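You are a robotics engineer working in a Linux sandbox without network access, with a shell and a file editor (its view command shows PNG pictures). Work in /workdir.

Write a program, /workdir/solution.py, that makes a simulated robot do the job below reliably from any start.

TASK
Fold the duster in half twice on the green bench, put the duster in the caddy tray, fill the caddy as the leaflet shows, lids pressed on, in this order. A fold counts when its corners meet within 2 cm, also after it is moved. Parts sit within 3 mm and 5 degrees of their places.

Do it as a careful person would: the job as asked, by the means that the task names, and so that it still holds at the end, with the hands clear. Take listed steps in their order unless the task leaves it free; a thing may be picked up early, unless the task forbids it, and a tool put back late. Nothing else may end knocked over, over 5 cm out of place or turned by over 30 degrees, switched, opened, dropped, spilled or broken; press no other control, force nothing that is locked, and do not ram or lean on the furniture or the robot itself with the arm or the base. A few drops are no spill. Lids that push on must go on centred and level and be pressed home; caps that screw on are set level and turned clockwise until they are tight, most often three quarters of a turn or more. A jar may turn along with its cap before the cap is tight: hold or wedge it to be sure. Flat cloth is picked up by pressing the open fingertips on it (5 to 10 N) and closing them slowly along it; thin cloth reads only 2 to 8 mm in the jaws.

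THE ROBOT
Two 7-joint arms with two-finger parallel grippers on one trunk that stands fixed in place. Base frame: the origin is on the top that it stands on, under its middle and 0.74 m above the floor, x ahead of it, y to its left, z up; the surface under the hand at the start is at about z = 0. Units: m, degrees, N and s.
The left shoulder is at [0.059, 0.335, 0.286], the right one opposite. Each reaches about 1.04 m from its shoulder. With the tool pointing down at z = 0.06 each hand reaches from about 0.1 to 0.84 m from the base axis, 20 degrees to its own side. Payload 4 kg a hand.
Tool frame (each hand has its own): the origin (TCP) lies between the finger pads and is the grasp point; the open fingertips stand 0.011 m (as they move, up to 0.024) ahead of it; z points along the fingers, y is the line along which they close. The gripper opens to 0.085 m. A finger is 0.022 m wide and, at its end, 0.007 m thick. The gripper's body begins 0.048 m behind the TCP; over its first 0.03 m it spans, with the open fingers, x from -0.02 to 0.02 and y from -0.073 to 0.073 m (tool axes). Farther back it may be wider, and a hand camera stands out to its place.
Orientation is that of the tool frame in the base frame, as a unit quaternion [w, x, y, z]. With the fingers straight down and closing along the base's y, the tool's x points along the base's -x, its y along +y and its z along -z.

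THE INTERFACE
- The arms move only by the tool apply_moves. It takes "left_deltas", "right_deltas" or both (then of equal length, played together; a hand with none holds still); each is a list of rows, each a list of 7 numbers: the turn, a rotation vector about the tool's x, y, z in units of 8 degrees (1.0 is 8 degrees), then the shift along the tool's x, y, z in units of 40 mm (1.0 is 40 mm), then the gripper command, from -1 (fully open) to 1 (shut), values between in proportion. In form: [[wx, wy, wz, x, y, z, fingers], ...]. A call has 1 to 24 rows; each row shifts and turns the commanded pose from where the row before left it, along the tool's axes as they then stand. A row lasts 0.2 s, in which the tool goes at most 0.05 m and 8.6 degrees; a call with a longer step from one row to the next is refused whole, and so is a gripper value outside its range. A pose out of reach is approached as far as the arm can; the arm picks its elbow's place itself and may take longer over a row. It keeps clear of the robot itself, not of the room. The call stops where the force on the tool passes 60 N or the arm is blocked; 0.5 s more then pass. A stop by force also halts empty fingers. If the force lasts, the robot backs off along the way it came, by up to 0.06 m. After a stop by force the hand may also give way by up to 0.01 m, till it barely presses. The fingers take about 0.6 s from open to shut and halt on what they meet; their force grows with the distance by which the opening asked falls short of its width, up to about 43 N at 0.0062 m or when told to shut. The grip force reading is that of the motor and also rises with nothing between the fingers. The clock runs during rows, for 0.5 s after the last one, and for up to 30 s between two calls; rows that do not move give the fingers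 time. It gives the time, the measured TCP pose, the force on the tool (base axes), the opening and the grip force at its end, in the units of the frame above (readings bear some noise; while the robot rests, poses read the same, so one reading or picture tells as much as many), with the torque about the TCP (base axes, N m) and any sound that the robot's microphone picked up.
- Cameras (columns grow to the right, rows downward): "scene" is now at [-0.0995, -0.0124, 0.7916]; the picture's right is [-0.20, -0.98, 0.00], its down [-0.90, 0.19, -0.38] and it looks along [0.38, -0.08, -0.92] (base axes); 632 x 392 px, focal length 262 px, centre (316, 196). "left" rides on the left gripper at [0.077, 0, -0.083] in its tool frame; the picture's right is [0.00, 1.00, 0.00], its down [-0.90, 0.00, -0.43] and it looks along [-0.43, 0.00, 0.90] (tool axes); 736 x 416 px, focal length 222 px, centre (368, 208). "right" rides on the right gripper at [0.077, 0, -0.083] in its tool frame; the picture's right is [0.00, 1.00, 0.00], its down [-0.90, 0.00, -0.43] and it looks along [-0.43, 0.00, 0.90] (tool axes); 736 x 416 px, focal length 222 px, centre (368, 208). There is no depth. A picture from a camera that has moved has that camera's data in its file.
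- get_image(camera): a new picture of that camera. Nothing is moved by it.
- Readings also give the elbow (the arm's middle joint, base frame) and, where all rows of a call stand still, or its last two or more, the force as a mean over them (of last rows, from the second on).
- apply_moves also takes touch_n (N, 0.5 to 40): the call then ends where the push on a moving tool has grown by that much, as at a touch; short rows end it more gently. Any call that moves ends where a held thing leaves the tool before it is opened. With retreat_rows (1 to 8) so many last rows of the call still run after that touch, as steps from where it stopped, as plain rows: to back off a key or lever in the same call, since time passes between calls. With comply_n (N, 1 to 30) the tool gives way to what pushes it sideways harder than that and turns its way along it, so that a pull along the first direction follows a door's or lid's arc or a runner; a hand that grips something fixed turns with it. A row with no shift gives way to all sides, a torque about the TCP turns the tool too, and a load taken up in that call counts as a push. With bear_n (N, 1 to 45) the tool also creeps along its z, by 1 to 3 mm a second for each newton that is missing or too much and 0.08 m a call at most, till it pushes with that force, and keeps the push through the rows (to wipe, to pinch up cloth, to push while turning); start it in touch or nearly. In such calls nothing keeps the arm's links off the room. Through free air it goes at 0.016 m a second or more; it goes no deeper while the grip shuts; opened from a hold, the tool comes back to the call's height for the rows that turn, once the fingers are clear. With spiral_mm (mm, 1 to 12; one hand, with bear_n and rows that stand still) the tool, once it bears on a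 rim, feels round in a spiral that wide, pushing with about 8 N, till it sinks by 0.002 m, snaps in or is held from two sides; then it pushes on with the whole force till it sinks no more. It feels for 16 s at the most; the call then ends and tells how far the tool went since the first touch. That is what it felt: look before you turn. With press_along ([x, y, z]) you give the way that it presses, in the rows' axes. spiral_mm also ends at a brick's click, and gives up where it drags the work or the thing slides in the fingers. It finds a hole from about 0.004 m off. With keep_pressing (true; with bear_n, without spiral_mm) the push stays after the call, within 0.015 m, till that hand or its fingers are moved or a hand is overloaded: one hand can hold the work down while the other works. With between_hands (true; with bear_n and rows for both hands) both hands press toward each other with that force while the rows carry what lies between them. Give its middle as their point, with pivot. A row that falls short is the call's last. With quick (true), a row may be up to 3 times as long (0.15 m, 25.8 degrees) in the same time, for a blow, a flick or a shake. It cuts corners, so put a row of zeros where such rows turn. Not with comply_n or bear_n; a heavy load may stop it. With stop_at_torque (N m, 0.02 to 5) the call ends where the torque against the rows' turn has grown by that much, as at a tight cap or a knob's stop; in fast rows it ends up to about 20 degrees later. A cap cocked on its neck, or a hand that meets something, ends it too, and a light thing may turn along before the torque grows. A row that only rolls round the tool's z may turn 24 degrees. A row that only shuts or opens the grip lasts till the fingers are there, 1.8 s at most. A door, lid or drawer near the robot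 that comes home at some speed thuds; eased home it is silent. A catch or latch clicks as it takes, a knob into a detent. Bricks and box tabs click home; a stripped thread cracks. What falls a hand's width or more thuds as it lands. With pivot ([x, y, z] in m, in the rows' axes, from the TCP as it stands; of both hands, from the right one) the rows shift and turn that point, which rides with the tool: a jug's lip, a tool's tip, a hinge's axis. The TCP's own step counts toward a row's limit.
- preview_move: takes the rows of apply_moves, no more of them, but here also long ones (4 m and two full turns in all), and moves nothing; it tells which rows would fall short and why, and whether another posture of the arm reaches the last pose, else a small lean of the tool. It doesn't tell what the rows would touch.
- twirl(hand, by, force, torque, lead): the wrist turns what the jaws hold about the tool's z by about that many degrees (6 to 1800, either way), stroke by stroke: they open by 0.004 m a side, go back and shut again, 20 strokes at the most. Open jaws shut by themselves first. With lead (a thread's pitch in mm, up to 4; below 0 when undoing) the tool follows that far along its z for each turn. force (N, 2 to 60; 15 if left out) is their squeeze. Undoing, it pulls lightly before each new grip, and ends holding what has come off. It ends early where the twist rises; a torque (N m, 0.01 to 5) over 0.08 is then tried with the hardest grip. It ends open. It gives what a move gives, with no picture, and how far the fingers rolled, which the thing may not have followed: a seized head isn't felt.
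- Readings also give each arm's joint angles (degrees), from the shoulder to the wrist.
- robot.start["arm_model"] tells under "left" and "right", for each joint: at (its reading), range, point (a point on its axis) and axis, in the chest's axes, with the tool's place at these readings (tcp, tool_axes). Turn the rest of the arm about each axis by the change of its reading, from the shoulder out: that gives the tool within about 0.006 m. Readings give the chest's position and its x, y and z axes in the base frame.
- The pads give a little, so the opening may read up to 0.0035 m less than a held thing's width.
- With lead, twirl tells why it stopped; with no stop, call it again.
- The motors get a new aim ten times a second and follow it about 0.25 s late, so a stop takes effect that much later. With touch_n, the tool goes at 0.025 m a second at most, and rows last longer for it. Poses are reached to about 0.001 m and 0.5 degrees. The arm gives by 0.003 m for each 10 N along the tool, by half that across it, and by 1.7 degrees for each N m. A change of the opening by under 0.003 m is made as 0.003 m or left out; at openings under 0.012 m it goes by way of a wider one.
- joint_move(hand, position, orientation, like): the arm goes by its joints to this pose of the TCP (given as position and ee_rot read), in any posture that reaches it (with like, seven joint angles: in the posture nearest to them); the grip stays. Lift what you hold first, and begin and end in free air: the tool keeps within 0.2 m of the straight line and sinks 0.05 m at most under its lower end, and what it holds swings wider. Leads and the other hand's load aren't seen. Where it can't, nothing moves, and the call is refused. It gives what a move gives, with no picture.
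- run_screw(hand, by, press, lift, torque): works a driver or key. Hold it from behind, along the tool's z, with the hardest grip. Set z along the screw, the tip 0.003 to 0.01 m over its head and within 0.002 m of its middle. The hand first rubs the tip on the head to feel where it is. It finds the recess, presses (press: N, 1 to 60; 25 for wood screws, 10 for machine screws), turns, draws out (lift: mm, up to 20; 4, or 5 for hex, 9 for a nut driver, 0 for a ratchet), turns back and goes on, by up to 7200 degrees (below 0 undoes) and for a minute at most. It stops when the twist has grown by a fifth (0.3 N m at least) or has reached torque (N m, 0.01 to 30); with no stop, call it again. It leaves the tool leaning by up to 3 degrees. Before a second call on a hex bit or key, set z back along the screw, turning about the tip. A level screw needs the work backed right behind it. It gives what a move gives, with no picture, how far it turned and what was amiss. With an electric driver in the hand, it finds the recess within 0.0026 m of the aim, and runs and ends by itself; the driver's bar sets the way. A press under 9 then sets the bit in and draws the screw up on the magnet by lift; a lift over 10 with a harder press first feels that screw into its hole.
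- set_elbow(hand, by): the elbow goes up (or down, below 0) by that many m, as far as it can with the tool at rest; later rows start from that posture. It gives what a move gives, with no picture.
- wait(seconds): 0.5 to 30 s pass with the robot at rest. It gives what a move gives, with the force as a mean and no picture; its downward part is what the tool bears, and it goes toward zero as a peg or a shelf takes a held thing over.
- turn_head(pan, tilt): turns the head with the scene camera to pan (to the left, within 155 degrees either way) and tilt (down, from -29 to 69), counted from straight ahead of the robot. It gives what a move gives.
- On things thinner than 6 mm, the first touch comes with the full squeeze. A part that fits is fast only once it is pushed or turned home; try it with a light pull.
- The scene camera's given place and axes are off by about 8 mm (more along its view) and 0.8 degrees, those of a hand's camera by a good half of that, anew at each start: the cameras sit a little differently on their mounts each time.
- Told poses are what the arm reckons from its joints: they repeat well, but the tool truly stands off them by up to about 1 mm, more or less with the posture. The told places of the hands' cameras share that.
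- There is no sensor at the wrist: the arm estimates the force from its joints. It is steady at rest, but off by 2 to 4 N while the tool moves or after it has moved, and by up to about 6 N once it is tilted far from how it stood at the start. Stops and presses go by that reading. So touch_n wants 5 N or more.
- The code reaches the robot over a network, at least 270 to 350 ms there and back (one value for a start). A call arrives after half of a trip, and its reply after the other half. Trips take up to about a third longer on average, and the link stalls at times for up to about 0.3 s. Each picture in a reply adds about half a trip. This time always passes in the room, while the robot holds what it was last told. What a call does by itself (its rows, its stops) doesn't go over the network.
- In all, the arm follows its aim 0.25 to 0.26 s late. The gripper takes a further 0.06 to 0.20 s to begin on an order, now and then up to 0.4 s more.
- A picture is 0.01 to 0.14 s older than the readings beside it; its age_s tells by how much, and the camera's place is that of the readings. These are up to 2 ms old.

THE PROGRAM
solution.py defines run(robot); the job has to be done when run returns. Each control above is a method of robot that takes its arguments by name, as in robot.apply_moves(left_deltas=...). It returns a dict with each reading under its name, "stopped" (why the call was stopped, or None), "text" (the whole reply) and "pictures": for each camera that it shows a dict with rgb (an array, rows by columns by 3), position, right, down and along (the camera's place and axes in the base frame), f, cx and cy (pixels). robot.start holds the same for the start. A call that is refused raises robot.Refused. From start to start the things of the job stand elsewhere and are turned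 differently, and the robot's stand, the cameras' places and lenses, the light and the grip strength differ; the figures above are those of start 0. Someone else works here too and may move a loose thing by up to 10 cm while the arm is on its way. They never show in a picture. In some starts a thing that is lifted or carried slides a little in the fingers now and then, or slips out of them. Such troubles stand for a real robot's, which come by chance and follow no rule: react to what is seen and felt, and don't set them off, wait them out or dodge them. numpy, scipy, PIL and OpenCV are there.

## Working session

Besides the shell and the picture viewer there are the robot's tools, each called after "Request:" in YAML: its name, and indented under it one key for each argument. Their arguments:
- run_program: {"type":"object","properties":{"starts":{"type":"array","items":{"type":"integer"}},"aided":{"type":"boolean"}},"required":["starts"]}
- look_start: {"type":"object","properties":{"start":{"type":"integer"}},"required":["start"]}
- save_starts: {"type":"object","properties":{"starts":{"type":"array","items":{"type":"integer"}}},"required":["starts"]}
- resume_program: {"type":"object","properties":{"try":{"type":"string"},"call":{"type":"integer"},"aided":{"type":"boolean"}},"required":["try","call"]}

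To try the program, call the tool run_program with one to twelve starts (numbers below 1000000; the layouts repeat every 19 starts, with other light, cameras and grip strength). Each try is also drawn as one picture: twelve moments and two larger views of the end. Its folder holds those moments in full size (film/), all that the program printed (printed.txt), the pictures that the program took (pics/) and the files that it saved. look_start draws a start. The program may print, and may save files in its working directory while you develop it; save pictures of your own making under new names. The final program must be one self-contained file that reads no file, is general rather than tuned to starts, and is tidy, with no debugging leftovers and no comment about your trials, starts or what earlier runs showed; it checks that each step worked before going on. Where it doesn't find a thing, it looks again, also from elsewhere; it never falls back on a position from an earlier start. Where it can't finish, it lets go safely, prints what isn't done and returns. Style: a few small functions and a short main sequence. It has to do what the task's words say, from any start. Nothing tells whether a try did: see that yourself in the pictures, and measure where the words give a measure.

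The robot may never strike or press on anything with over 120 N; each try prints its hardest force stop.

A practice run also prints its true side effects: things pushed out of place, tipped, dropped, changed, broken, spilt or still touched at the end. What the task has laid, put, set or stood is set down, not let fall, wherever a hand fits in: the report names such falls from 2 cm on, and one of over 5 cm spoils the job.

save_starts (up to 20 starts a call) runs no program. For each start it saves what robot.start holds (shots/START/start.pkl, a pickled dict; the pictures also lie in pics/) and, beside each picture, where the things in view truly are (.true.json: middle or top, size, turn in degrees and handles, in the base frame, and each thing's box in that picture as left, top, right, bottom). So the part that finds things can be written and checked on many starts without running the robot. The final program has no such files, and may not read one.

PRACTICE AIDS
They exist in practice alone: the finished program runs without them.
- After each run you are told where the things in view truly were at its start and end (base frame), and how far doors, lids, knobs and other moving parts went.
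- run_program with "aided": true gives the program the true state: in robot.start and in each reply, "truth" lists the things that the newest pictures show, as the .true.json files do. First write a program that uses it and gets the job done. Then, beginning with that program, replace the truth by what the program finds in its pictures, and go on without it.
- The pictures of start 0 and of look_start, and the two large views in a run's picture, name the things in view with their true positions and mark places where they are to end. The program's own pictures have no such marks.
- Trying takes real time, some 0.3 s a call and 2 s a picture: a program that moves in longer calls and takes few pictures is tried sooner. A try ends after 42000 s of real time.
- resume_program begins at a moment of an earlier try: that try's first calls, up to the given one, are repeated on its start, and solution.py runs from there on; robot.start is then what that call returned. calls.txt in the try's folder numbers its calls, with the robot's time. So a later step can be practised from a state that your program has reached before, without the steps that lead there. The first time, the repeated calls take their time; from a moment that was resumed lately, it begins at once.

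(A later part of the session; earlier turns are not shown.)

View /workdir/v/a.png

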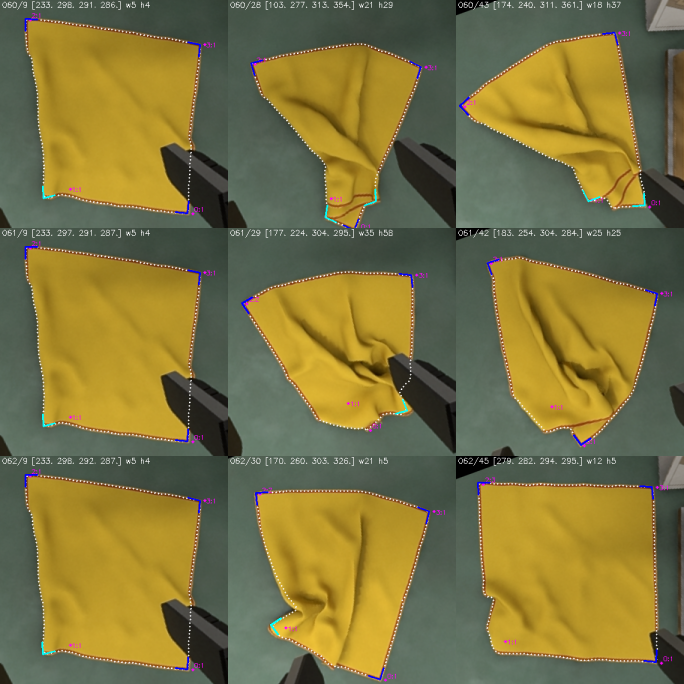

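```bash
cd /workdir; cp src/80_cloth_see.py dev/old_80_v11.py; cp src/85_cloth.py dev/old_85_v11.py; python3 - <<'E'
import sys; sys.path.insert(0,'dev')
from ed import *
sub('80_cloth_see','''    def hem_ends(self):
''','''    def tucks(self):
        """For each corner that lies under the open duster: the nearest point of its fold, the way out, and how deep it lies."""
        seen = np.array([c.point for c in self.corners if c.hemmed])
        if not self.open or self.hem_depth > 0.02 or len(seen) < 2:
            return
        quarters = np.round([(bearing(p - self.middle) - bearing(seen[0] - self.middle)) / 90 for p in seen]).astype(int) % 4
        square = np.array([heading(90 * k) for k in range(4)]) * SIDE / np.sqrt(2)
        model, found = square[quarters] - square[quarters].mean(axis=0), seen - seen.mean(axis=0)
        square = square @ turn(Z, bearing((np.sum(model * found), np.cross(model, found)[:, 2].sum()))).T
        places = square + (seen - square[quarters]).mean(axis=0)
        if norm(places[quarters] - seen).max() < 0.02:
            for k in set(range(4)) - set(quarters):
                fold = self.outline[np.argmin(norm(self.outline - places[k]))]
                yield fold, unit(places[k] - fold + 0.05 * square[k]), norm(places[k] - fold)

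    def hem_ends(self):
''')
sub('85_cloth','''def smooth_out(rig, way):
    """Open the pinches on the bench, so that the fingertips wipe them flat."""
    rub(rig, HANDS, 0.045, on_top(rig, HANDS, 4), {h: shifted(rig.tool(h), 0.022 * way) for h in HANDS})
    with suppress(Slipped):
        rig.glide({h: [shifted(rig.tool(h), 0.02 * Z)] for h in HANDS}, 0.05)
    rig.glide({h: [raised(rig.tool(h), 0.085)] for h in HANDS}, 0.08)
''','''def smooth_out(rig, hands, step):
    """Open the pinches on the bench, so that the fingertips wipe them flat."""
    rub(rig, hands, 0.045, on_top(rig, hands, 4), {h: shifted(rig.tool(h), step) for h in hands})
    with suppress(Slipped):
        rig.glide({h: [shifted(rig.tool(h), 0.02 * Z)] for h in hands}, 0.05)
    rig.glide({h: [raised(rig.tool(h), 0.085)] for h in hands}, 0.08)


def turn_out(rig, view, fold, way, depth):
    """Lift the duster beside a tucked corner and sweep it inward, so that the bench turns the corner out; then draw it back."""
    inset, across = np.clip(depth, 0.024, 0.056), np.cross(Z, way)
    spots = level(fold) - inset * way + np.outer(sorted(np.arange(-0.04, 0.041, 0.002), key=abs), across)
    spot = spots[np.argmax(view.at(view.mask, spots[:, None] + np.outer([-0.03, 0.03], across)).min(axis=1))]
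    height, sweep = inset + 0.016, 1.5 * inset + 0.011
    path = (0, 0), (0, height), (-0.4 * sweep, 0.55 * height), (-sweep, 0.008), (0.025, 0.008), (0.02, 0.005)
    if ground(rig, spot[None])[0] > 0:
        raise NoRoom("that part of the duster is not on the bench")
    grip, *moves = holding(rig, [{"left": (spot + out * way + z * Z, facing(way), 0, 0)} for out, z in path], square=True)
    pinch(rig, view, grip, moves)
    log(f'ACT T{depth * 1000:.0f}' + mm([rig.width('left') * 10]))
    carry(rig, moves[:1], 0.05)
    carry(rig, moves[1:3], 0.05)
    carry(rig, moves[3:], 0.05)
    smooth_out(rig, ["left"], 0 * way)
    return view.middle + 0.02 * way
''',
"        smooth_out(rig, way)\n","        smooth_out(rig, HANDS, 0.022 * way)\n",
'''    yaw = (bearing(spot - view.middle) - 35) % 180 + 125
    start, end = (upright(rig, [level(p, 0.001)], [yaw]) for p in (spot, goal))
''','''    start, end = (upright(rig, [level(p, 0.001)], [facing(spot - view.middle)]) for p in (spot, goal))
''',
'''def abreast(''','''def facing(line):
    """The yaw at which the left hand's fingers close across a line."""
    return (bearing(line) - 35) % 180 + 125


def abreast(''')
swap('85_cloth',flatten_and_fold='''def flatten_and_fold(rig, view, attempt):
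    """Drag the duster about and turn out its corners for as long as that helps, and fold it once it lies flat. Else lift it."""
    widest, idle, turns = view.area, 0, 0
    while on_bench(rig, view):
        if view.middle_line is not None and view.flaws <= (idle > 2) * (1 + (attempt > 8)):
            with suppress(NoRoom):
                return fold_once(rig, view)
        if idle > (2 if view.open and view.hem_depth < 0.02 else 0):
            break
        for tuck in view.tucks() if idle and turns < 6 else ():
            with suppress(NoRoom):
                view = overview(rig, turn_out(rig, view, *tuck))
                vnote(rig, view)
                widest, idle, turns = 0, 0, turns + 1
                break
        with suppress(NoRoom):
            view = overview(rig, draw_out(rig, view))
            vnote(rig, view)
        widest, idle = max(widest, view.area), 0 if view.area > widest + 0.03 else idle + 1
    return lift_open(rig, view, afresh=attempt % 4 == 3 and not view.open)
''')
E
bash dev/build.sh dev/notes.py dev/exp16.py
cat > dev/t_tuck.py <<'E'
import sys; sys.path.insert(0,'/workdir/dev')
from views import *
out=[]
for key,P,d in views(*sys.argv[1:]):
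    V=TopView(P,centre(P,d)); T=list(V.tucks())
    if not (V.open and V.area>.78 and V.hem_depth<.02 and V.flaws==2): continue
    C=np.array(d['own_corners'])
    print(key,round(V.area,2),sum(c.hemmed for c in V.corners),[(round(dp*1000),round(((f-C)@w)[np.argmin(norm(C-f))]*1000),round(bearing(w)-bearing(f-V.middle)+180)%360-180) for f,w,dp in T],end=' | ')
E
python3 dev/t_tuck.py 050
```

```text
DUPLICATES ['overview', 'fill_caddy', 'run']
115/129 0.83 2 [] | 115/144 0.85 3 [] | 115/160 0.91 3 [(44, 30, -33)] | 115/175 0.96 3 [(31, 27, -25)] | 115/189 0.95 3 [(33, 27, -33)] | 115/203 1.0 3 [(24, 16, -27)] | 115/218 0.99 3 [(31, 28, -28)] | 115/233 0.99 3 [(36, 33, -8)] | 115/251 0.99 3 [(34, 31, -19)] | 115/315 0.83 3 [] | 126/80 0.78 3 [(129, 38, -12)] | 126/95 0.98 3 [(35, 19, -30)] | 130/102 0.78 3 [] | 130/118 0.9 3 [(47, 29, -26)] | 130/133 0.88 3 [(57, 36, -31)] | 130/149 0.9 3 [(46, 28, -23)] | 130/165 0.88 3 [(58, 36, -34)] | 134/130 0.79 2 [(91, 51, -16), (22, 23, -9)] | 134/145 0.86 2 [(82, 20, -29), (29, 18, -17)] | 134/160 0.88 2 [(82, 12, -36), (28, 23, -15)] | 134/175 0.9 2 [(77, 7, -34), (31, 16, -11)] | 134/193 0.89 2 [(76, 3, -32), (40, 30, -16)] | 134/313 0.9 3 [(41, 27, -17)] | 134/327 0.97 3 [(38, 26, -21)] | 145/106 0.78 2 [(59, 18, 21), (17, 4, -1)] | 145/121 0.88 2 [(45, 14, 9), (21, 3, 13)] | 145/137 0.89 2 [(53, 22, 6), (11, 9, -8)] | 145/152 0.87 2 [(50, 14, 9), (26, 11, -17)] | 145/167 0.91 2 [(20, 3, -5), (21, 6, 0)] | 149/66 0.92 3 [(67, 32, -35)] | 149/81 0.94 2 [(54, 33, -33), (2, -4, -4)] | 151/81 0.81 2 [(93, 37, -8), (40, 29, -25)] | 151/100 0.81 2 [(92, 27, -14), (35, 28, -17)] | 151/115 0.88 2 [(67, 28, -24), (43, 29, -25)] | 151/134 0.88 2 [(67, 26, -28), (38, 28, -18)] | 151/149 0.94 2 [(24, 11, 1), (44, 28, -26)] | 151/168 0.95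 2 [(25, 7, 8), (41, 28, -15)] | 151/183 0.95 2 [(23, 11, -1), (43, 28, -23)] | 151/202 0.95 2 [(25, 7, 4), (41, 29, -15)] | 151/283 0.89 3 [(32, 6, -20)] | 151/298 0.98 3 [(19, 7, -11)] | 151/313 1.0 3 [(12, 6, -1)] | 151/328 0.99 3 [(15, 6, -7)] | 170/286 0.9 2 [(33, 25, 26), (34, 27, -38)] | 170/303 0.88 2 [(42, 22, 11), (53, 27, -37)] | 170/318 0.81 1 [] | 170/333 0.81 2 [(78, 11, -18), (97, 21, -25)] | 
```

```bash
cd /workdir; python3 - <<'E'
import sys; sys.path.insert(0,'dev')
from ed import *
sub('85_cloth',"np.clip(depth, 0.024, 0.056)","np.clip(2 * depth - 0.055, 0.024, 0.056)")
E
sed -i 's/>18/>20/' dev/exp16.py; bash dev/build.sh dev/notes.py dev/exp16.py; grep -n "ACT" dev/seq.py | head -3
cat > dev/t_tuck2.py <<'E'
import sys; sys.path.insert(0,'/workdir/dev')
from views import *
import solution as S
for run,n in (('050_start151',168),('050_start130',133),('050_start115',233),('050_start145',137),('050_start134',175),('050_start151',328)):
    r,L=opened('runs/'+run); P,d=pair(r,n); V=TopView(P,centre(P,d))
    cy=[t for t in r.true('care caddy')][0]['centre']; rig=r.rig; rig.room=Room(pose(level(cy)),pose(level(cy)),(-.27,.25)); rig.parts=[]
    class Stop(Exception): pass
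    def jaws(o,*a): rig.opening.update(o)
    def go(h,w): raise Stop
    rig.jaws=jaws; rig.go=go
    for t in V.tucks():
        try: turn_out(rig,V,*t)
        except Stop: print(run,n,'ok',np.round(t[0],2))
        except NoRoom as e: print(run,n,e,np.round(t[0],2))
E
python3 dev/t_tuck2.py
```

```text
DUPLICATES ['overview', 'fill_caddy', 'run']
15:        elif l.startswith('ACT'): out.append(l[4:])
050_start151 168 ok [0.52 0.05 0.  ]
050_start151 168 ok [0.29 0.31 0.  ]
050_start130 133 ok [0.37 0.43 0.  ]
050_start115 233 ok [0.58 0.15 0.  ]
050_start145 137 ok [0.51 0.33 0.  ]
050_start145 137 ok [0.27 0.23 0.  ]
050_start134 175 ok [0.63 0.19 0.  ]
050_start134 175 ok [0.39 0.4  0.  ]
050_start151 328 ok [0.33 0.15 0.  ]
```

Request:
run_program:
  starts: [115,134,145,164,130,168,151,170,153,183]
  aided: true

```text
start 115: the program ran to its end; ended at 887 s after 399 calls; force stops 0; side effects: none; picture: runs/063_start115/film.png
truly, at the start (base frame, m): duster middle [0.391, 0.361, 0.022], its own corners [[0.322, 0.299, 0.005], [0.308, 0.387, 0.001], [0.439, 0.337, 0.025], [0.438, 0.268, 0.001]], 20% lying open; green bench top [0.325, -0.135, 0.0], turned 90.0 degrees; caddy tray top [0.365, -0.078, 0.018], turned 90.0 degrees; small oil bottle middle [0.414, -0.489, 0.015], turned 2.0 degrees; small cleaner bottle middle [0.264, -0.383, 0.053], turned -104.0 degrees; small cream bottle middle [0.31, -0.395, 0.053], turned -90.0 degrees; polish tin middle [0.184, 0.043, 0.021], turned -31.0 degrees; polish tin middle [0.175, -0.051, 0.026], turned -46.0 degrees; shine brush middle [0.185, -0.407, 0.028], turned -102.0 degrees; polish knob middle [0.26, -0.432, 0.035], turned 76.0 degrees; polish lid middle [0.192,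 -0.315, 0.017], turned -172.0 degrees; polish lid middle [0.178, -0.169, 0.017], turned -65.0 degrees; care caddy middle [0.365, -0.157, 0.026], turned -90.0 degrees; caddy board middle [0.315, -0.205, 0.006], turned -90.0 degrees; caddy leaflet middle [0.593, -0.259, 0.133], turned -90.0 degrees
truly, at the end (base frame, m): duster middle [0.368, -0.07, 0.022], its own corners [[0.307, 0.006, 0.034], [0.319, 0.014, 0.019], [0.304, 0.009, 0.023], [0.305, 0.002, 0.033]], 27% lying open; green bench top [0.325, -0.135, 0.0], turned 90.0 degrees; caddy tray top [0.365, -0.078, 0.018], turned 90.0 degrees; small oil bottle middle [0.414, -0.489, 0.015], turned 2.0 degrees; small cleaner bottle middle [0.264, -0.383, 0.053], turned -104.0 degrees; small cream bottle middle [0.31, -0.395, 0.053], turned -90.0 degrees; polish tin middle [0.184, 0.043, 0.021], turned -31.0 degrees; polish tin middle [0.175, -0.051, 0.026], turned -46.0 degrees; shine brush middle [0.185, -0.407, 0.028], turned -102.0 degrees; polish knob middle [0.26, -0.432, 0.035], turned 76.0 degrees; polish lid middle [0.192, -0.315, 0.017], turned -172.0 degrees; polish lid middle [0.178, -0.169, 0.017], turned -65.0 degrees; care caddy middle [0.365, -0.157, 0.026], turned -90.0 degrees; caddy board middle [0.315, -0.205, 0.006], turned -90.0 degrees; caddy leaflet middle [0.593, -0.259, 0.133], turned -90.0 degrees
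truly, parts that move: brown mailer right inner wall turns from 90 (shut) to 0 (open) degrees: 0 at the start, 0 to 0 on the way, 0 at the end; brown mailer right lid wing turns from 90 (shut) to 0 (open) degrees: 0 at the start, 0 to 0 on the way, 0 at the end; brown mailer right outer wall turns from 90 (shut) to 0 (open) degrees: -0 at the start, -0 to -0 on the way, -0 at the end; brown mailer right wall top turns from 90 (shut) to 0 (open) degrees: 0 at the start, 0 to 0 on the way, 0 at the end
The duster lies folded in the tray and the caddy is filled.

start 134: the program ran to its end; ended at 533 s after 247 calls; force stops 0; side effects: none; picture: runs/063_start134/film.png
truly, at the start (base frame, m): duster middle [0.392, 0.361, 0.022], its own corners [[0.322, 0.299, 0.005], [0.308, 0.386, 0.001], [0.439, 0.337, 0.025], [0.439, 0.268, 0.001]], 20% lying open; green bench top [0.325, -0.135, 0.0], turned 90.0 degrees; caddy tray top [0.365, -0.078, 0.018], turned 90.0 degrees; small oil bottle middle [0.414, -0.489, 0.015], turned 2.0 degrees; small cleaner bottle middle [0.264, -0.383, 0.053], turned -104.0 degrees; small cream bottle middle [0.31, -0.395, 0.053], turned -90.0 degrees; polish tin middle [0.184, 0.043, 0.021], turned -31.0 degrees; polish tin middle [0.175, -0.051, 0.026], turned -46.0 degrees; shine brush middle [0.185, -0.407, 0.028], turned -102.0 degrees; polish knob middle [0.26, -0.432, 0.035], turned 76.0 degrees; polish lid middle [0.192, -0.315, 0.017], turned -172.0 degrees; polish lid middle [0.178, -0.169, 0.017], turned -65.0 degrees; care caddy middle [0.365, -0.157, 0.026], turned -90.0 degrees; caddy leaflet middle [0.593, -0.259, 0.133], turned -90.0 degrees; caddy board middle [0.315, -0.205, 0.006],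 turned -90.0 degrees
truly, at the end (base frame, m): duster middle [0.364, -0.071, 0.022], its own corners [[0.299, 0.004, 0.025], [0.308, 0.008, 0.019], [0.301, 0.008, 0.02], [0.296, 0.002, 0.024]], 27% lying open; green bench top [0.325, -0.135, 0.0], turned 90.0 degrees; caddy tray top [0.365, -0.078, 0.018], turned 90.0 degrees; small oil bottle middle [0.414, -0.489, 0.015], turned 2.0 degrees; small cleaner bottle middle [0.264, -0.383, 0.053], turned -104.0 degrees; small cream bottle middle [0.31, -0.395, 0.053], turned -90.0 degrees; polish tin middle [0.184, 0.043, 0.021], turned -31.0 degrees; polish tin middle [0.175, -0.051, 0.026], turned -46.0 degrees; shine brush middle [0.185, -0.407, 0.028], turned -102.0 degrees; polish knob middle [0.26, -0.432, 0.035], turned 76.0 degrees; polish lid middle [0.192, -0.315, 0.017], turned -172.0 degrees; polish lid middle [0.178, -0.169, 0.017], turned -65.0 degrees; care caddy middle [0.365, -0.157, 0.026], turned -90.0 degrees; caddy board middle [0.315, -0.205, 0.006], turned -90.0 degrees; caddy leaflet middle [0.593, -0.259, 0.133], turned -90.0 degrees
truly, parts that move: brown mailer right back ear turns from 90 (shut) to 0 (open) degrees: 0 at the start, 0 to 0 on the way, 0 at the end; brown mailer right lid wing turns from 90 (shut) to 0 (open) degrees: 0 at the start, 0 to 0 on the way, 0 at the end; brown mailer right outer wall turns from 90 (shut) to 0 (open) degrees: -0 at the start, -0 to -0 on the way, -0 at the end; brown mailer right inner wall turns from 90 (shut) to 0 (open) degrees: 0 at the start, 0 to 0 on the way, 0 at the end; brown mailer right wall top turns from 90 (shut) to 0 (open) degrees: 0 at the start, 0 to 0 on the way, 0 at the end
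The duster lies folded in the tray and the caddy is filled.

start 145: the program ran to its end; ended at 397 s after 191 calls; force stops 0; side effects: none; picture: runs/063_start145/film.png
truly, at the start (base frame, m): duster middle [0.398, 0.289, 0.018], its own corners [[0.33, 0.22, 0.01], [0.308, 0.315, 0.005], [0.453, 0.268, 0.025], [0.455, 0.212, 0.001]], 21% lying open; green bench top [0.375, -0.185, 0.0], turned 90.0 degrees; caddy tray top [0.415, -0.128, 0.018], turned 90.0 degrees; small oil bottle middle [0.221, -0.546, 0.015], turned 180.0 degrees; small cleaner bottle middle [0.499, -0.549, 0.015], turned -180.0 degrees; small cream bottle middle [0.346, -0.538, 0.015], turned 178.0 degrees; polish tin middle [0.25, -0.06, 0.026], turned -90.0 degrees; polish tin middle [0.25, -0.145, 0.026], turned -90.0 degrees; shine brush middle [0.237, -0.427, 0.028], turned -90.0 degrees; polish knob middle [0.409, -0.53, 0.014], turned 6.0 degrees; polish lid middle [0.218, -0.314, 0.017], turned 170.0 degrees; polish lid middle [0.219, -0.219, 0.017], turned 100.0 degrees; care caddy middle [0.415, -0.207, 0.026], turned -90.0 degrees; caddy board middle [0.365, -0.255, 0.006], turned -90.0 degrees; caddy leaflet middle [0.649, -0.196, 0.133], turned -88.0 degrees
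truly, at the end (base frame, m): duster middle [0.416, -0.118, 0.022], its own corners [[0.359, -0.035, 0.019], [0.346, -0.048, 0.019], [0.345, -0.045, 0.021], [0.356, -0.048, 0.026]], 27% lying open; green bench top [0.375, -0.185, 0.0], turned 90.0 degrees; caddy tray top [0.415, -0.128, 0.018], turned 90.0 degrees; small oil bottle middle [0.221, -0.546, 0.015], turned 180.0 degrees; small cleaner bottle middle [0.499, -0.549, 0.015], turned -180.0 degrees; small cream bottle middle [0.346, -0.538, 0.015], turned 178.0 degrees; polish tin middle [0.25, -0.06, 0.026], turned -90.0 degrees; polish tin middle [0.25, -0.145, 0.026], turned -90.0 degrees; shine brush middle [0.237, -0.427, 0.028], turned -90.0 degrees; polish knob middle [0.409, -0.53, 0.014], turned 6.0 degrees; polish lid middle [0.218, -0.314, 0.017], turned 170.0 degrees; polish lid middle [0.219, -0.219, 0.017], turned 100.0 degrees; care caddy middle [0.415, -0.207, 0.026], turned -90.0 degrees; caddy board middle [0.365, -0.255, 0.006], turned -90.0 degrees; caddy leaflet middle [0.649, -0.196, 0.133], turned -88.0 degrees
truly, parts that move: brown mailer right lid wing turns from 90 (shut) to 0 (open) degrees: 0 at the start, 0 to 0 on the way, 0 at the end; brown mailer right inner wall turns from 90 (shut) to 0 (open) degrees: 0 at the start, 0 to 0 on the way, 0 at the end; brown mailer right outer wall turns from 90 (shut) to 0 (open) degrees: -0 at the start, -0 to -0 on the way, -0 at the end; brown mailer right wall top turns from 90 (shut) to 0 (open) degrees: 0 at the start, 0 to 0 on the way, 0 at the end
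The duster lies folded in the tray and the caddy is filled.

start 164: the program ran to its end; ended at 497 s after 234 calls; force stops 0; side effects: none; picture: runs/063_start164/film.png
truly, at the start (base frame, m): duster middle [0.398, 0.289, 0.018], its own corners [[0.33, 0.22, 0.01], [0.308, 0.315, 0.005], [0.453, 0.268, 0.025], [0.455, 0.212, 0.001]], 21% lying open; green bench top [0.375, -0.185, 0.0], turned 90.0 degrees; caddy tray top [0.415, -0.128, 0.018], turned 90.0 degrees; small oil bottle middle [0.221, -0.546, 0.015], turned 180.0 degrees; small cleaner bottle middle [0.499, -0.549, 0.015], turned -180.0 degrees; small cream bottle middle [0.346, -0.538, 0.015], turned 178.0 degrees; polish tin middle [0.25, -0.06, 0.026], turned -90.0 degrees; polish tin middle [0.25, -0.145, 0.026], turned -90.0 degrees; shine brush middle [0.237, -0.427, 0.028], turned -90.0 degrees; polish knob middle [0.409, -0.53, 0.014], turned 6.0 degrees; polish lid middle [0.218, -0.314, 0.017], turned 170.0 degrees; polish lid middle [0.219, -0.219, 0.017], turned 100.0 degrees; care caddy middle [0.415, -0.207, 0.026], turned -90.0 degrees; caddy leaflet middle [0.649, -0.196, 0.133], turned -88.0 degrees; caddy board middle [0.365, -0.255, 0.006], turned -90.0 degrees
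truly, at the end (base frame, m): duster middle [0.416, -0.12, 0.022], its own corners [[0.35, -0.046, 0.027], [0.361, -0.039, 0.019], [0.348, -0.046, 0.024], [0.349, -0.048, 0.026]], 27% lying open; green bench top [0.375, -0.185, 0.0], turned 90.0 degrees; caddy tray top [0.415, -0.128, 0.018], turned 90.0 degrees; small oil bottle middle [0.221, -0.546, 0.015], turned 180.0 degrees; small cleaner bottle middle [0.499, -0.549, 0.015], turned -180.0 degrees; small cream bottle middle [0.346, -0.538, 0.015], turned 178.0 degrees; polish tin middle [0.25, -0.06, 0.026], turned -90.0 degrees; polish tin middle [0.25, -0.145, 0.026], turned -90.0 degrees; shine brush middle [0.237, -0.427, 0.028], turned -90.0 degrees; polish knob middle [0.409, -0.53, 0.014], turned 6.0 degrees; polish lid middle [0.218, -0.314, 0.017], turned 170.0 degrees; polish lid middle [0.219, -0.219, 0.017], turned 100.0 degrees; care caddy middle [0.415, -0.207, 0.026], turned -90.0 degrees; caddy board middle [0.365, -0.255, 0.006], turned -90.0 degrees; caddy leaflet middle [0.649, -0.196, 0.133], turned -88.0 degrees
truly, parts that move: brown mailer right inner wall turns from 90 (shut) to 0 (open) degrees: 0 at the start, 0 to 0 on the way, 0 at the end; brown mailer right wall top turns from 90 (shut) to 0 (open) degrees: 0 at the start, 0 to 0 on the way, 0 at the end; brown mailer right lid wing turns from 90 (shut) to 0 (open) degrees: 0 at the start, 0 to 0 on the way, 0 at the end
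The duster lies folded in the tray and the caddy is filled.

start 130: the program ran to its end; ended at 439 s after 195 calls; force stops 0; side effects: none; picture: runs/063_start130/film.png
truly, at the start (base frame, m): duster middle [0.372, 0.397, 0.021], its own corners [[0.32, 0.367, 0.001], [0.292, 0.436, 0.003], [0.402, 0.368, 0.029], [0.413, 0.305, 0.001]], 20% lying open; green bench top [0.375, -0.085, 0.0], turned 90.0 degrees; caddy tray top [0.415, -0.028, 0.018], turned 90.0 degrees; small oil bottle middle [0.309, -0.325, 0.053], turned 101.0 degrees; small cleaner bottle middle [0.486, -0.442, 0.015], turned -179.0 degrees; small cream bottle middle [0.36, -0.345, 0.053], turned -90.0 degrees; polish tin middle [0.196, 0.053, 0.023], turned 125.0 degrees; polish tin middle [0.25, -0.045, 0.026], turned -90.0 degrees; shine brush middle [0.206, -0.399, 0.025], turned 26.0 degrees; polish knob middle [0.363, -0.438, 0.014], turned -10.0 degrees; polish lid middle [0.25, -0.217, 0.017], turned 90.0 degrees; polish lid middle [0.226, -0.139, 0.017], turned -116.0 degrees; care caddy middle [0.415, -0.107, 0.026], turned -90.0 degrees; caddy board middle [0.365, -0.155, 0.006], turned -90.0 degrees; caddy leaflet middle [0.663, -0.095, 0.133], turned -87.0 degrees
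truly, at the end (base frame, m): duster middle [0.41, -0.029, 0.021], its own corners [[0.344, 0.049, 0.019], [0.335, 0.038, 0.019], [0.334, 0.035, 0.021], [0.342, 0.033, 0.025]], 28% lying open; green bench top [0.375, -0.085, 0.0], turned 90.0 degrees; caddy tray top [0.415, -0.028, 0.018], turned 90.0 degrees; small oil bottle middle [0.309, -0.325, 0.053], turned 101.0 degrees; small cleaner bottle middle [0.486, -0.442, 0.015], turned -179.0 degrees; small cream bottle middle [0.36, -0.345, 0.053], turned -90.0 degrees; polish tin middle [0.196, 0.053, 0.023], turned 125.0 degrees; polish tin middle [0.25, -0.045, 0.026], turned -90.0 degrees; shine brush middle [0.206, -0.399, 0.025], turned 26.0 degrees; polish knob middle [0.363, -0.438, 0.014], turned -10.0 degrees; polish lid middle [0.25, -0.217, 0.017], turned 90.0 degrees; polish lid middle [0.226, -0.139, 0.017], turned -116.0 degrees; care caddy middle [0.415, -0.107, 0.026], turned -90.0 degrees; caddy board middle [0.365, -0.155, 0.006], turned -90.0 degrees; caddy leaflet middle [0.663, -0.095, 0.133], turned -87.0 degrees
truly, parts that move: brown mailer right inner wall turns from 90 (shut) to 0 (open) degrees: 0 at the start, 0 to 0 on the way, 0 at the end; brown mailer right lid wing turns from 90 (shut) to 0 (open) degrees: 0 at the start, 0 to 0 on the way, 0 at the end; brown mailer right wall top turns from 90 (shut) to 0 (open) degrees: 0 at the start, 0 to 0 on the way, 0 at the end
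The duster lies folded in the tray and the caddy is filled.

start 168: the program ran to its end; ended at 713 s after 364 calls; force stops 0; side effects: none; picture: runs/063_start168/film.png
truly, at the start (base frame, m): duster middle [0.372, 0.397, 0.021], its own corners [[0.32, 0.367, 0.001], [0.292, 0.436, 0.003], [0.402, 0.367, 0.029], [0.413, 0.305, 0.001]], 20% lying open; green bench top [0.375, -0.085, 0.0], turned 90.0 degrees; caddy tray top [0.415, -0.028, 0.018], turned 90.0 degrees; small oil bottle middle [0.309, -0.325, 0.053], turned 101.0 degrees; small cleaner bottle middle [0.486, -0.442, 0.015], turned -179.0 degrees; small cream bottle middle [0.36, -0.345, 0.053], turned -90.0 degrees; polish tin middle [0.196, 0.053, 0.023], turned 125.0 degrees; polish tin middle [0.25, -0.045, 0.026], turned -90.0 degrees; shine brush middle [0.206, -0.399, 0.025], turned 26.0 degrees; polish knob middle [0.363, -0.439, 0.014], turned -10.0 degrees; polish lid middle [0.25, -0.217, 0.017], turned 90.0 degrees; polish lid middle [0.226, -0.139, 0.017], turned -116.0 degrees; care caddy middle [0.415, -0.107, 0.026], turned -90.0 degrees; caddy leaflet middle [0.663, -0.096, 0.133], turned -87.0 degrees; caddy board middle [0.365, -0.155, 0.006], turned -90.0 degrees
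truly, at the end (base frame, m): duster middle [0.387, 0.274, 0.004], its own corners [[0.334, 0.397, 0.001], [0.521, 0.412, 0.001], [0.526, 0.122, 0.003], [0.233, 0.142, 0.001]], 88% lying open; green bench top [0.375, -0.085, 0.0], turned 90.0 degrees; caddy tray top [0.415, -0.028, 0.018], turned 90.0 degrees; small oil bottle middle [0.309, -0.325, 0.053], turned 101.0 degrees; small cleaner bottle middle [0.486, -0.442, 0.015], turned -179.0 degrees; small cream bottle middle [0.36, -0.345, 0.053], turned -90.0 degrees; polish tin middle [0.196, 0.053, 0.023], turned 125.0 degrees; polish tin middle [0.25, -0.045, 0.026], turned -90.0 degrees; shine brush middle [0.206, -0.399, 0.025], turned 26.0 degrees; polish knob middle [0.363, -0.439, 0.014], turned -10.0 degrees; polish lid middle [0.25, -0.217, 0.017], turned 90.0 degrees; polish lid middle [0.226, -0.139, 0.017], turned -116.0 degrees; care caddy middle [0.415, -0.107, 0.026], turned -90.0 degrees; caddy board middle [0.365, -0.155, 0.006], turned -90.0 degrees; balm tin middle [0.275, 0.596, 0.008], turned -85.0 degrees; leather coin purse middle [0.405, 0.596, 0.008], turned -4.0 degrees
truly, parts that move: brown mailer right inner wall turns from 90 (shut) to 0 (open) degrees: 0 at the start, 0 to 0 on the way, 0 at the end

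start 151: the program ran to its end; ended at 580 s after 294 calls; force stops 0; side effects: none; picture: runs/063_start151/film.png
truly, at the start (base frame, m): duster middle [0.341, 0.354, 0.02], its own corners [[0.29, 0.325, 0.001], [0.259, 0.388, 0.008], [0.353, 0.327, 0.05], [0.395, 0.26, 0.001]], 20% lying open; green bench top [0.375, -0.135, 0.0], turned 90.0 degrees; caddy tray top [0.415, -0.078, 0.018], turned 90.0 degrees; small oil bottle middle [0.391, -0.481, 0.015], turned 0.0 degrees; small cleaner bottle middle [0.509, -0.429, 0.053], turned -2.0 degrees; small cream bottle middle [0.413, -0.37, 0.053], turned 23.0 degrees; polish tin middle [0.219, -0.016, 0.026], turned 172.0 degrees; polish tin middle [0.211, -0.095, 0.026], turned 57.0 degrees; shine brush middle [0.2, -0.347, 0.027], turned -177.0 degrees; polish knob middle [0.297, -0.395, 0.035], turned -90.0 degrees; polish lid middle [0.25, -0.267, 0.017], turned 90.0 degrees; polish lid middle [0.207, -0.188, 0.017], turned 166.0 degrees; care caddy middle [0.415, -0.157, 0.026], turned -90.0 degrees; caddy leaflet middle [0.671, -0.203, 0.133], turned -87.0 degrees; caddy board middle [0.365, -0.205, 0.006], turned -90.0 degrees
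truly, at the end (base frame, m): duster middle [0.417, -0.068, 0.022], its own corners [[0.363, 0.015, 0.02], [0.35, 0.005, 0.019], [0.35, 0.003, 0.027], [0.357, 0.005, 0.033]], 27% lying open; green bench top [0.375, -0.135, 0.0], turned 90.0 degrees; caddy tray top [0.415, -0.078, 0.018], turned 90.0 degrees; small oil bottle middle [0.391, -0.481, 0.015], turned 0.0 degrees; small cleaner bottle middle [0.509, -0.429, 0.053], turned -2.0 degrees; small cream bottle middle [0.413, -0.37, 0.053], turned 23.0 degrees; polish tin middle [0.219, -0.016, 0.026], turned 172.0 degrees; polish tin middle [0.211, -0.095, 0.026], turned 57.0 degrees; shine brush middle [0.2, -0.347, 0.027], turned -177.0 degrees; polish knob middle [0.297, -0.395, 0.035], turned -90.0 degrees; polish lid middle [0.25, -0.267, 0.017], turned 90.0 degrees; polish lid middle [0.207, -0.188, 0.017], turned 166.0 degrees; care caddy middle [0.415, -0.157, 0.026], turned -90.0 degrees; caddy board middle [0.365, -0.205, 0.006], turned -90.0 degrees; caddy leaflet middle [0.671, -0.203, 0.133], turned -87.0 degrees
truly, parts that move: brown mailer right inner wall turns from 90 (shut) to 0 (open) degrees: 0 at the start, 0 to 0 on the way, 0 at the end; brown mailer right lid wing turns from 90 (shut) to 0 (open) degrees: 0 at the start, 0 to 0 on the way, 0 at the end; brown mailer right wall top turns from 90 (shut) to 0 (open) degrees: 0 at the start, 0 to 0 on the way, 0 at the end
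The duster lies folded in the tray and the caddy is filled.

start 170: the program ran to its end; ended at 845 s after 405 calls; force stops 0; side effects: none; picture: runs/063_start170/film.png
truly, at the start (base frame, m): duster middle [0.341, 0.354, 0.02], its own corners [[0.29, 0.325, 0.001], [0.259, 0.388, 0.008], [0.353, 0.327, 0.05], [0.395, 0.26, 0.001]], 20% lying open; green bench top [0.375, -0.135, 0.0], turned 90.0 degrees; caddy tray top [0.415, -0.078, 0.018], turned 90.0 degrees; small oil bottle middle [0.391, -0.481, 0.015], turned 0.0 degrees; small cleaner bottle middle [0.509, -0.429, 0.053], turned -2.0 degrees; small cream bottle middle [0.413, -0.37, 0.053], turned 23.0 degrees; polish tin middle [0.219, -0.016, 0.026], turned 172.0 degrees; polish tin middle [0.211, -0.095, 0.026], turned 57.0 degrees; shine brush middle [0.2, -0.347, 0.027], turned -177.0 degrees; polish knob middle [0.297, -0.395, 0.035], turned -90.0 degrees; polish lid middle [0.25, -0.267, 0.017], turned 90.0 degrees; polish lid middle [0.207, -0.188, 0.017], turned 166.0 degrees; caddy leaflet middle [0.671, -0.203, 0.133], turned -87.0 degrees; care caddy middle [0.415, -0.157, 0.026], turned -90.0 degrees; caddy board middle [0.365, -0.205, 0.006], turned -90.0 degrees
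truly, at the end (base frame, m): duster middle [0.422, 0.326, 0.004], its own corners [[0.331, 0.172, 0.008], [0.326, 0.428, 0.001], [0.544, 0.484, 0.006], [0.561, 0.2, 0.018]], 82% lying open; green bench top [0.375, -0.135, 0.0], turned 90.0 degrees; caddy tray top [0.415, -0.078, 0.018], turned 90.0 degrees; small oil bottle middle [0.391, -0.481, 0.015], turned 0.0 degrees; small cleaner bottle middle [0.509, -0.429, 0.053], turned -2.0 degrees; polish tin middle [0.219, -0.016, 0.026], turned 172.0 degrees; polish tin middle [0.211, -0.095, 0.026], turned 57.0 degrees; shine brush middle [0.2, -0.347, 0.027], turned -177.0 degrees; polish lid middle [0.25, -0.267, 0.017], turned 90.0 degrees; polish lid middle [0.207, -0.188, 0.017], turned 166.0 degrees; leather coin purse middle [0.405, 0.546, 0.008], turned -4.0 degrees; balm tin middle [0.275, 0.546, 0.008], turned -85.0 degrees; brown mailer right inner wall middle [0.277, 0.642, 0.002], turned to 0.0 degrees (shut 90.0, open 0.0); brown mailer right lid wing middle [0.461, 0.742, 0.002], turned to 0.0 degrees (shut 90.0, open 0.0); care caddy middle [0.415, -0.157, 0.026], turned -90.0 degrees; brown mailer right front ear middle [0.185, 0.736, 0.002], turned to -0.0 degrees (shut 90.0, open 0.0)
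truly, parts that move: brown mailer right inner wall turns from 90 (shut) to 0 (open) degrees: 0 at the start, 0 to 0 on the way, 0 at the end; brown mailer right lid wing turns from 90 (shut) to 0 (open) degrees: 0 at the start, 0 to 0 on the way, 0 at the end; brown mailer right outer wall turns from 90 (shut) to 0 (open) degrees: -0 at the start, -0 to -0 on the way, -0 at the end; brown mailer right wall top turns from 90 (shut) to 0 (open) degrees: 0 at the start, 0 to 0 on the way, 0 at the end; brown mailer right front ear turns from 90 (shut) to 0 (open) degrees: -0 at the start, -0 to -0 on the way, -0 at the end

start 153: the program ran to its end; ended at 661 s after 357 calls; force stops 0; side effects: none; picture: runs/063_start153/film.png
truly, at the start (base frame, m): duster middle [0.391, 0.361, 0.022], its own corners [[0.322, 0.299, 0.005], [0.308, 0.387, 0.001], [0.439, 0.337, 0.025], [0.438, 0.268, 0.001]], 20% lying open; green bench top [0.325, -0.135, 0.0], turned 90.0 degrees; caddy tray top [0.365, -0.078, 0.018], turned 90.0 degrees; small oil bottle middle [0.414, -0.489, 0.015], turned 2.0 degrees; small cleaner bottle middle [0.264, -0.383, 0.053], turned -104.0 degrees; small cream bottle middle [0.31, -0.395, 0.053], turned -90.0 degrees; polish tin middle [0.184, 0.043, 0.021], turned -31.0 degrees; polish tin middle [0.175, -0.051, 0.026], turned -46.0 degrees; shine brush middle [0.185, -0.407, 0.028], turned -102.0 degrees; polish knob middle [0.26, -0.432, 0.035], turned 76.0 degrees; polish lid middle [0.192, -0.315, 0.017], turned -172.0 degrees; polish lid middle [0.178, -0.169, 0.017], turned -65.0 degrees; caddy leaflet middle [0.593, -0.259, 0.133], turned -90.0 degrees; care caddy middle [0.365, -0.157, 0.026],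 turned -90.0 degrees; caddy board middle [0.315, -0.205, 0.006], turned -90.0 degrees
truly, at the end (base frame, m): duster middle [0.48, 0.195, 0.003], its own corners [[0.35, 0.036, 0.001], [0.371, 0.279, 0.017], [0.611, 0.356, 0.01], [0.642, 0.066, 0.001]], 95% lying open; green bench top [0.325, -0.135, 0.0], turned 90.0 degrees; caddy tray top [0.365, -0.078, 0.018], turned 90.0 degrees; small oil bottle middle [0.414, -0.489, 0.015], turned 2.0 degrees; small cleaner bottle middle [0.264, -0.383, 0.053], turned -104.0 degrees; small cream bottle middle [0.31, -0.395, 0.053], turned -90.0 degrees; polish tin middle [0.184, 0.043, 0.021], turned -31.0 degrees; polish tin middle [0.175, -0.051, 0.026], turned -46.0 degrees; shine brush middle [0.185, -0.407, 0.028], turned -102.0 degrees; polish knob middle [0.26, -0.432, 0.035], turned 76.0 degrees; polish lid middle [0.192, -0.315, 0.017], turned -172.0 degrees; polish lid middle [0.178, -0.169, 0.017], turned -65.0 degrees; care caddy middle [0.365, -0.157, 0.026], turned -90.0 degrees; caddy board middle [0.315, -0.205, 0.006], turned -90.0 degrees; leather coin purse middle [0.355, 0.546, 0.008], turned -4.0 degrees; caddy leaflet middle [0.593, -0.259, 0.133], turned -90.0 degrees

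start 183: the program ran to its end; ended at 854 s after 417 calls; force stops 0; side effects: none; picture: runs/063_start183/film.png
truly, at the start (base frame, m): duster middle [0.398, 0.289, 0.018], its own corners [[0.33, 0.22, 0.01], [0.308, 0.315, 0.005], [0.453, 0.268, 0.025], [0.455, 0.212, 0.001]], 21% lying open; green bench top [0.375, -0.185, 0.0], turned 90.0 degrees; caddy tray top [0.415, -0.128, 0.018], turned 90.0 degrees; small oil bottle middle [0.221, -0.546, 0.015], turned 180.0 degrees; small cleaner bottle middle [0.499, -0.549, 0.015], turned -180.0 degrees; small cream bottle middle [0.346, -0.538, 0.015], turned 178.0 degrees; polish tin middle [0.25, -0.06, 0.026], turned -90.0 degrees; polish tin middle [0.25, -0.145, 0.026], turned -90.0 degrees; shine brush middle [0.237, -0.427, 0.028], turned -90.0 degrees; polish knob middle [0.409, -0.53, 0.014], turned 6.0 degrees; polish lid middle [0.218, -0.314, 0.017], turned 170.0 degrees; polish lid middle [0.219, -0.219, 0.017], turned 100.0 degrees; caddy board middle [0.365, -0.255, 0.006], turned -90.0 degrees; care caddy middle [0.415, -0.207, 0.026], turned -90.0 degrees; caddy leaflet middle [0.649, -0.196, 0.133], turned -88.0 degrees
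truly, at the end (base frame, m): duster middle [0.49, 0.251, 0.003], its own corners [[0.661, 0.132, 0.001], [0.386, 0.111, 0.001], [0.325, 0.366, 0.022], [0.594, 0.408, 0.013]], 97% lying open; green bench top [0.375, -0.185, 0.0], turned 90.0 degrees; caddy tray top [0.415, -0.128, 0.018], turned 90.0 degrees; small cleaner bottle middle [0.499, -0.549, 0.015], turned -180.0 degrees; small cream bottle middle [0.346, -0.538, 0.015], turned 178.0 degrees; polish tin middle [0.25, -0.06, 0.026], turned -90.0 degrees; polish tin middle [0.25, -0.145, 0.026], turned -90.0 degrees; shine brush middle [0.237, -0.427, 0.028], turned -90.0 degrees; polish knob middle [0.409, -0.53, 0.014], turned 6.0 degrees; polish lid middle [0.218, -0.314, 0.017], turned 170.0 degrees; polish lid middle [0.219, -0.219, 0.017], turned 100.0 degrees; care caddy middle [0.415, -0.207, 0.026], turned -90.0 degrees; caddy board middle [0.365, -0.255, 0.006], turned -90.0 degrees; caddy leaflet middle [0.649, -0.196, 0.133], turned -88.0 degrees; leather coin purse middle [0.405, 0.496, 0.008], turned -4.0 degrees
truly, parts that move: brown mailer right lid wing turns from 90 (shut) to 0 (open) degrees: 0 at the start, 0 to 0 on the way, 0 at the end; brown mailer right inner wall turns from 90 (shut) to 0 (open) degrees: 0 at the start, 0 to 0 on the way, 0 at the end; brown mailer right wall top turns from 90 (shut) to 0 (open) degrees: 0 at the start, 0 to 0 on the way, 0 at the end; brown mailer right front ear turns from 90 (shut) to 0 (open) degrees: -0 at the start, -0 to -0 on the way, -0 at the end; brown mailer right outer wall turns from 90 (shut) to 0 (open) degrees: -0 at the start, -0 to -0 on the way, -0 at the end
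duster: stopped in row 15 (right hand): the held thing left the tool; the commanded pose is now the measured one; trying again
```

```bash
cd /workdir; python3 dev/seq.py 063
```

```text
115 33:.2 P[20] 54:.36 d 69:.39 s17+[52,17] 95:.69 d 110:.77 d 125:.77 d 141:.78 d 156:.84h-- d 171:.88hh- d 186:.86hh- T59[43] 207:.65 d 227:.72 d 242:.75 d 257:.76 S-[64,64] 282:.86hhhh d 297:.96hhhh d 312:.98hhhh 343:L2g[9,11] 378:L4g25 399:L4g23
130 30:.2 P[17] 52:.52 d 67:.92hhh- d 82:.93hh-h T48[84] 102:.93hhh d 117:.99hhhh 141:L2g[8,6] 176:L4g12 195:L4g17
134 31:.2 P[19] 52:.35 d 67:.58 d 82:.86hh- d 97:.89h-h- d 112:.9h-h T54[19] 132:.88hhh- d 147:.95hhh- d 162:1.0hhhh 191:L2g[6,6] 226:L4g15 247:L4g14
145 30:.21 P[16] 50:.45 d 65:.82hh-- d 80:.9hh-h d 95:.98hhhh d 112:.99hhhh 137:L2g[9,7] 172:L4g16 191:L4g18
151 31:.2 P[20] 53:.43 d 68:.68 d 83:.71 d 98:.71 d 113:1.0hhh d 128:.99hhh T1[20] 148:.97h-hh d 163:1.0h-hh d 178:1.0h-hh T18[24] 198:.98h-hh d 217:1.0hhhh 240:L2g[5,10] 275:L4g20 294:L4g19
153 29:.2 P[24] 50:.35 d 65:.41 d 80:.58 d 95:.73 d 110:.78 d 125:.83hh-- d 140:.88h-- d 159:.9hhh- T55[27] 179:.7 d 194:.74 d 209:.8 d 224:.93hhh- d 239:.95hhh T50[24] 259:.87hhh d 274:.97hhh d 289:.96hhh T43[49] 309:.89hhh d 324:.97hhh d 343:.96-hh T36[35]
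164 32:.21 P[21] 53:.39 d 68:.52 d 83:.52 S-[32,32] 109:.88hhhh d 124:.97hhh d 141:.98hhhh d 156:1.0hhhh 180:L2g[10,7] 215:L4g18 234:L4g17
168 28:.2 P[15] 50:.53 d 65:.92hh-h d 80:.93hh-h T50[51] 100:.8 d 115:.98hhh d 130:.99hh-h T20[65] 150:.96hhh d 165:.99hhh d 180:.96hhh T50[25] 200:.92hhh d 215:.97hhh d 230:.96hhh T53[25] 250:.74 d 265:.75 d 280:.75 S-[76,44] 305:.78 d 320:.86hh-- d 335:.96hhh- d 350:.95hhh T42[29]
170 28:.2 P[20] 49:.5 d 65:.69 d 80:.72 d 95:.8 d 113:.78 d 132:.86hhh- d 147:.7 d 162:.81-h- d 177:.79 s18F+[20,41] 203:.73 d 218:.81h--h d 233:.83h--h S-[23,23] 257:.85hhhh d 275:1.0hhhh 299:L2g[7,6] 334:L4g14 353:g22 H[20] 369:.62 d 384:.61 s13-[20,64]
183 29:.21 P[17] 49:.44 d 64:.8 d 79:.8 T122[29] 99:.72 d 114:.88hhhh d 129:.99hhhh 154:L2g[7,5] 189:g36 d 210:g35 s10-[35,12] !slip 239:.17 d 254:.18 H[29] 270:.41 d 285:.45 d 300:.48 d 314:.49 s16-[41,23] 345:.71 d 363:.79 d 380:.77 s16-[20,20] 407:.85h- d
```

```bash
cd /workdir; python3 dev/views.py 063 6 0.62 153:159,179,239,259,289,309 168:80,100,130,150,180,200 168:215,230,250,350 115:186,207 130:82,102 134:112,132 151:178,198
```

```text
(no output)
```

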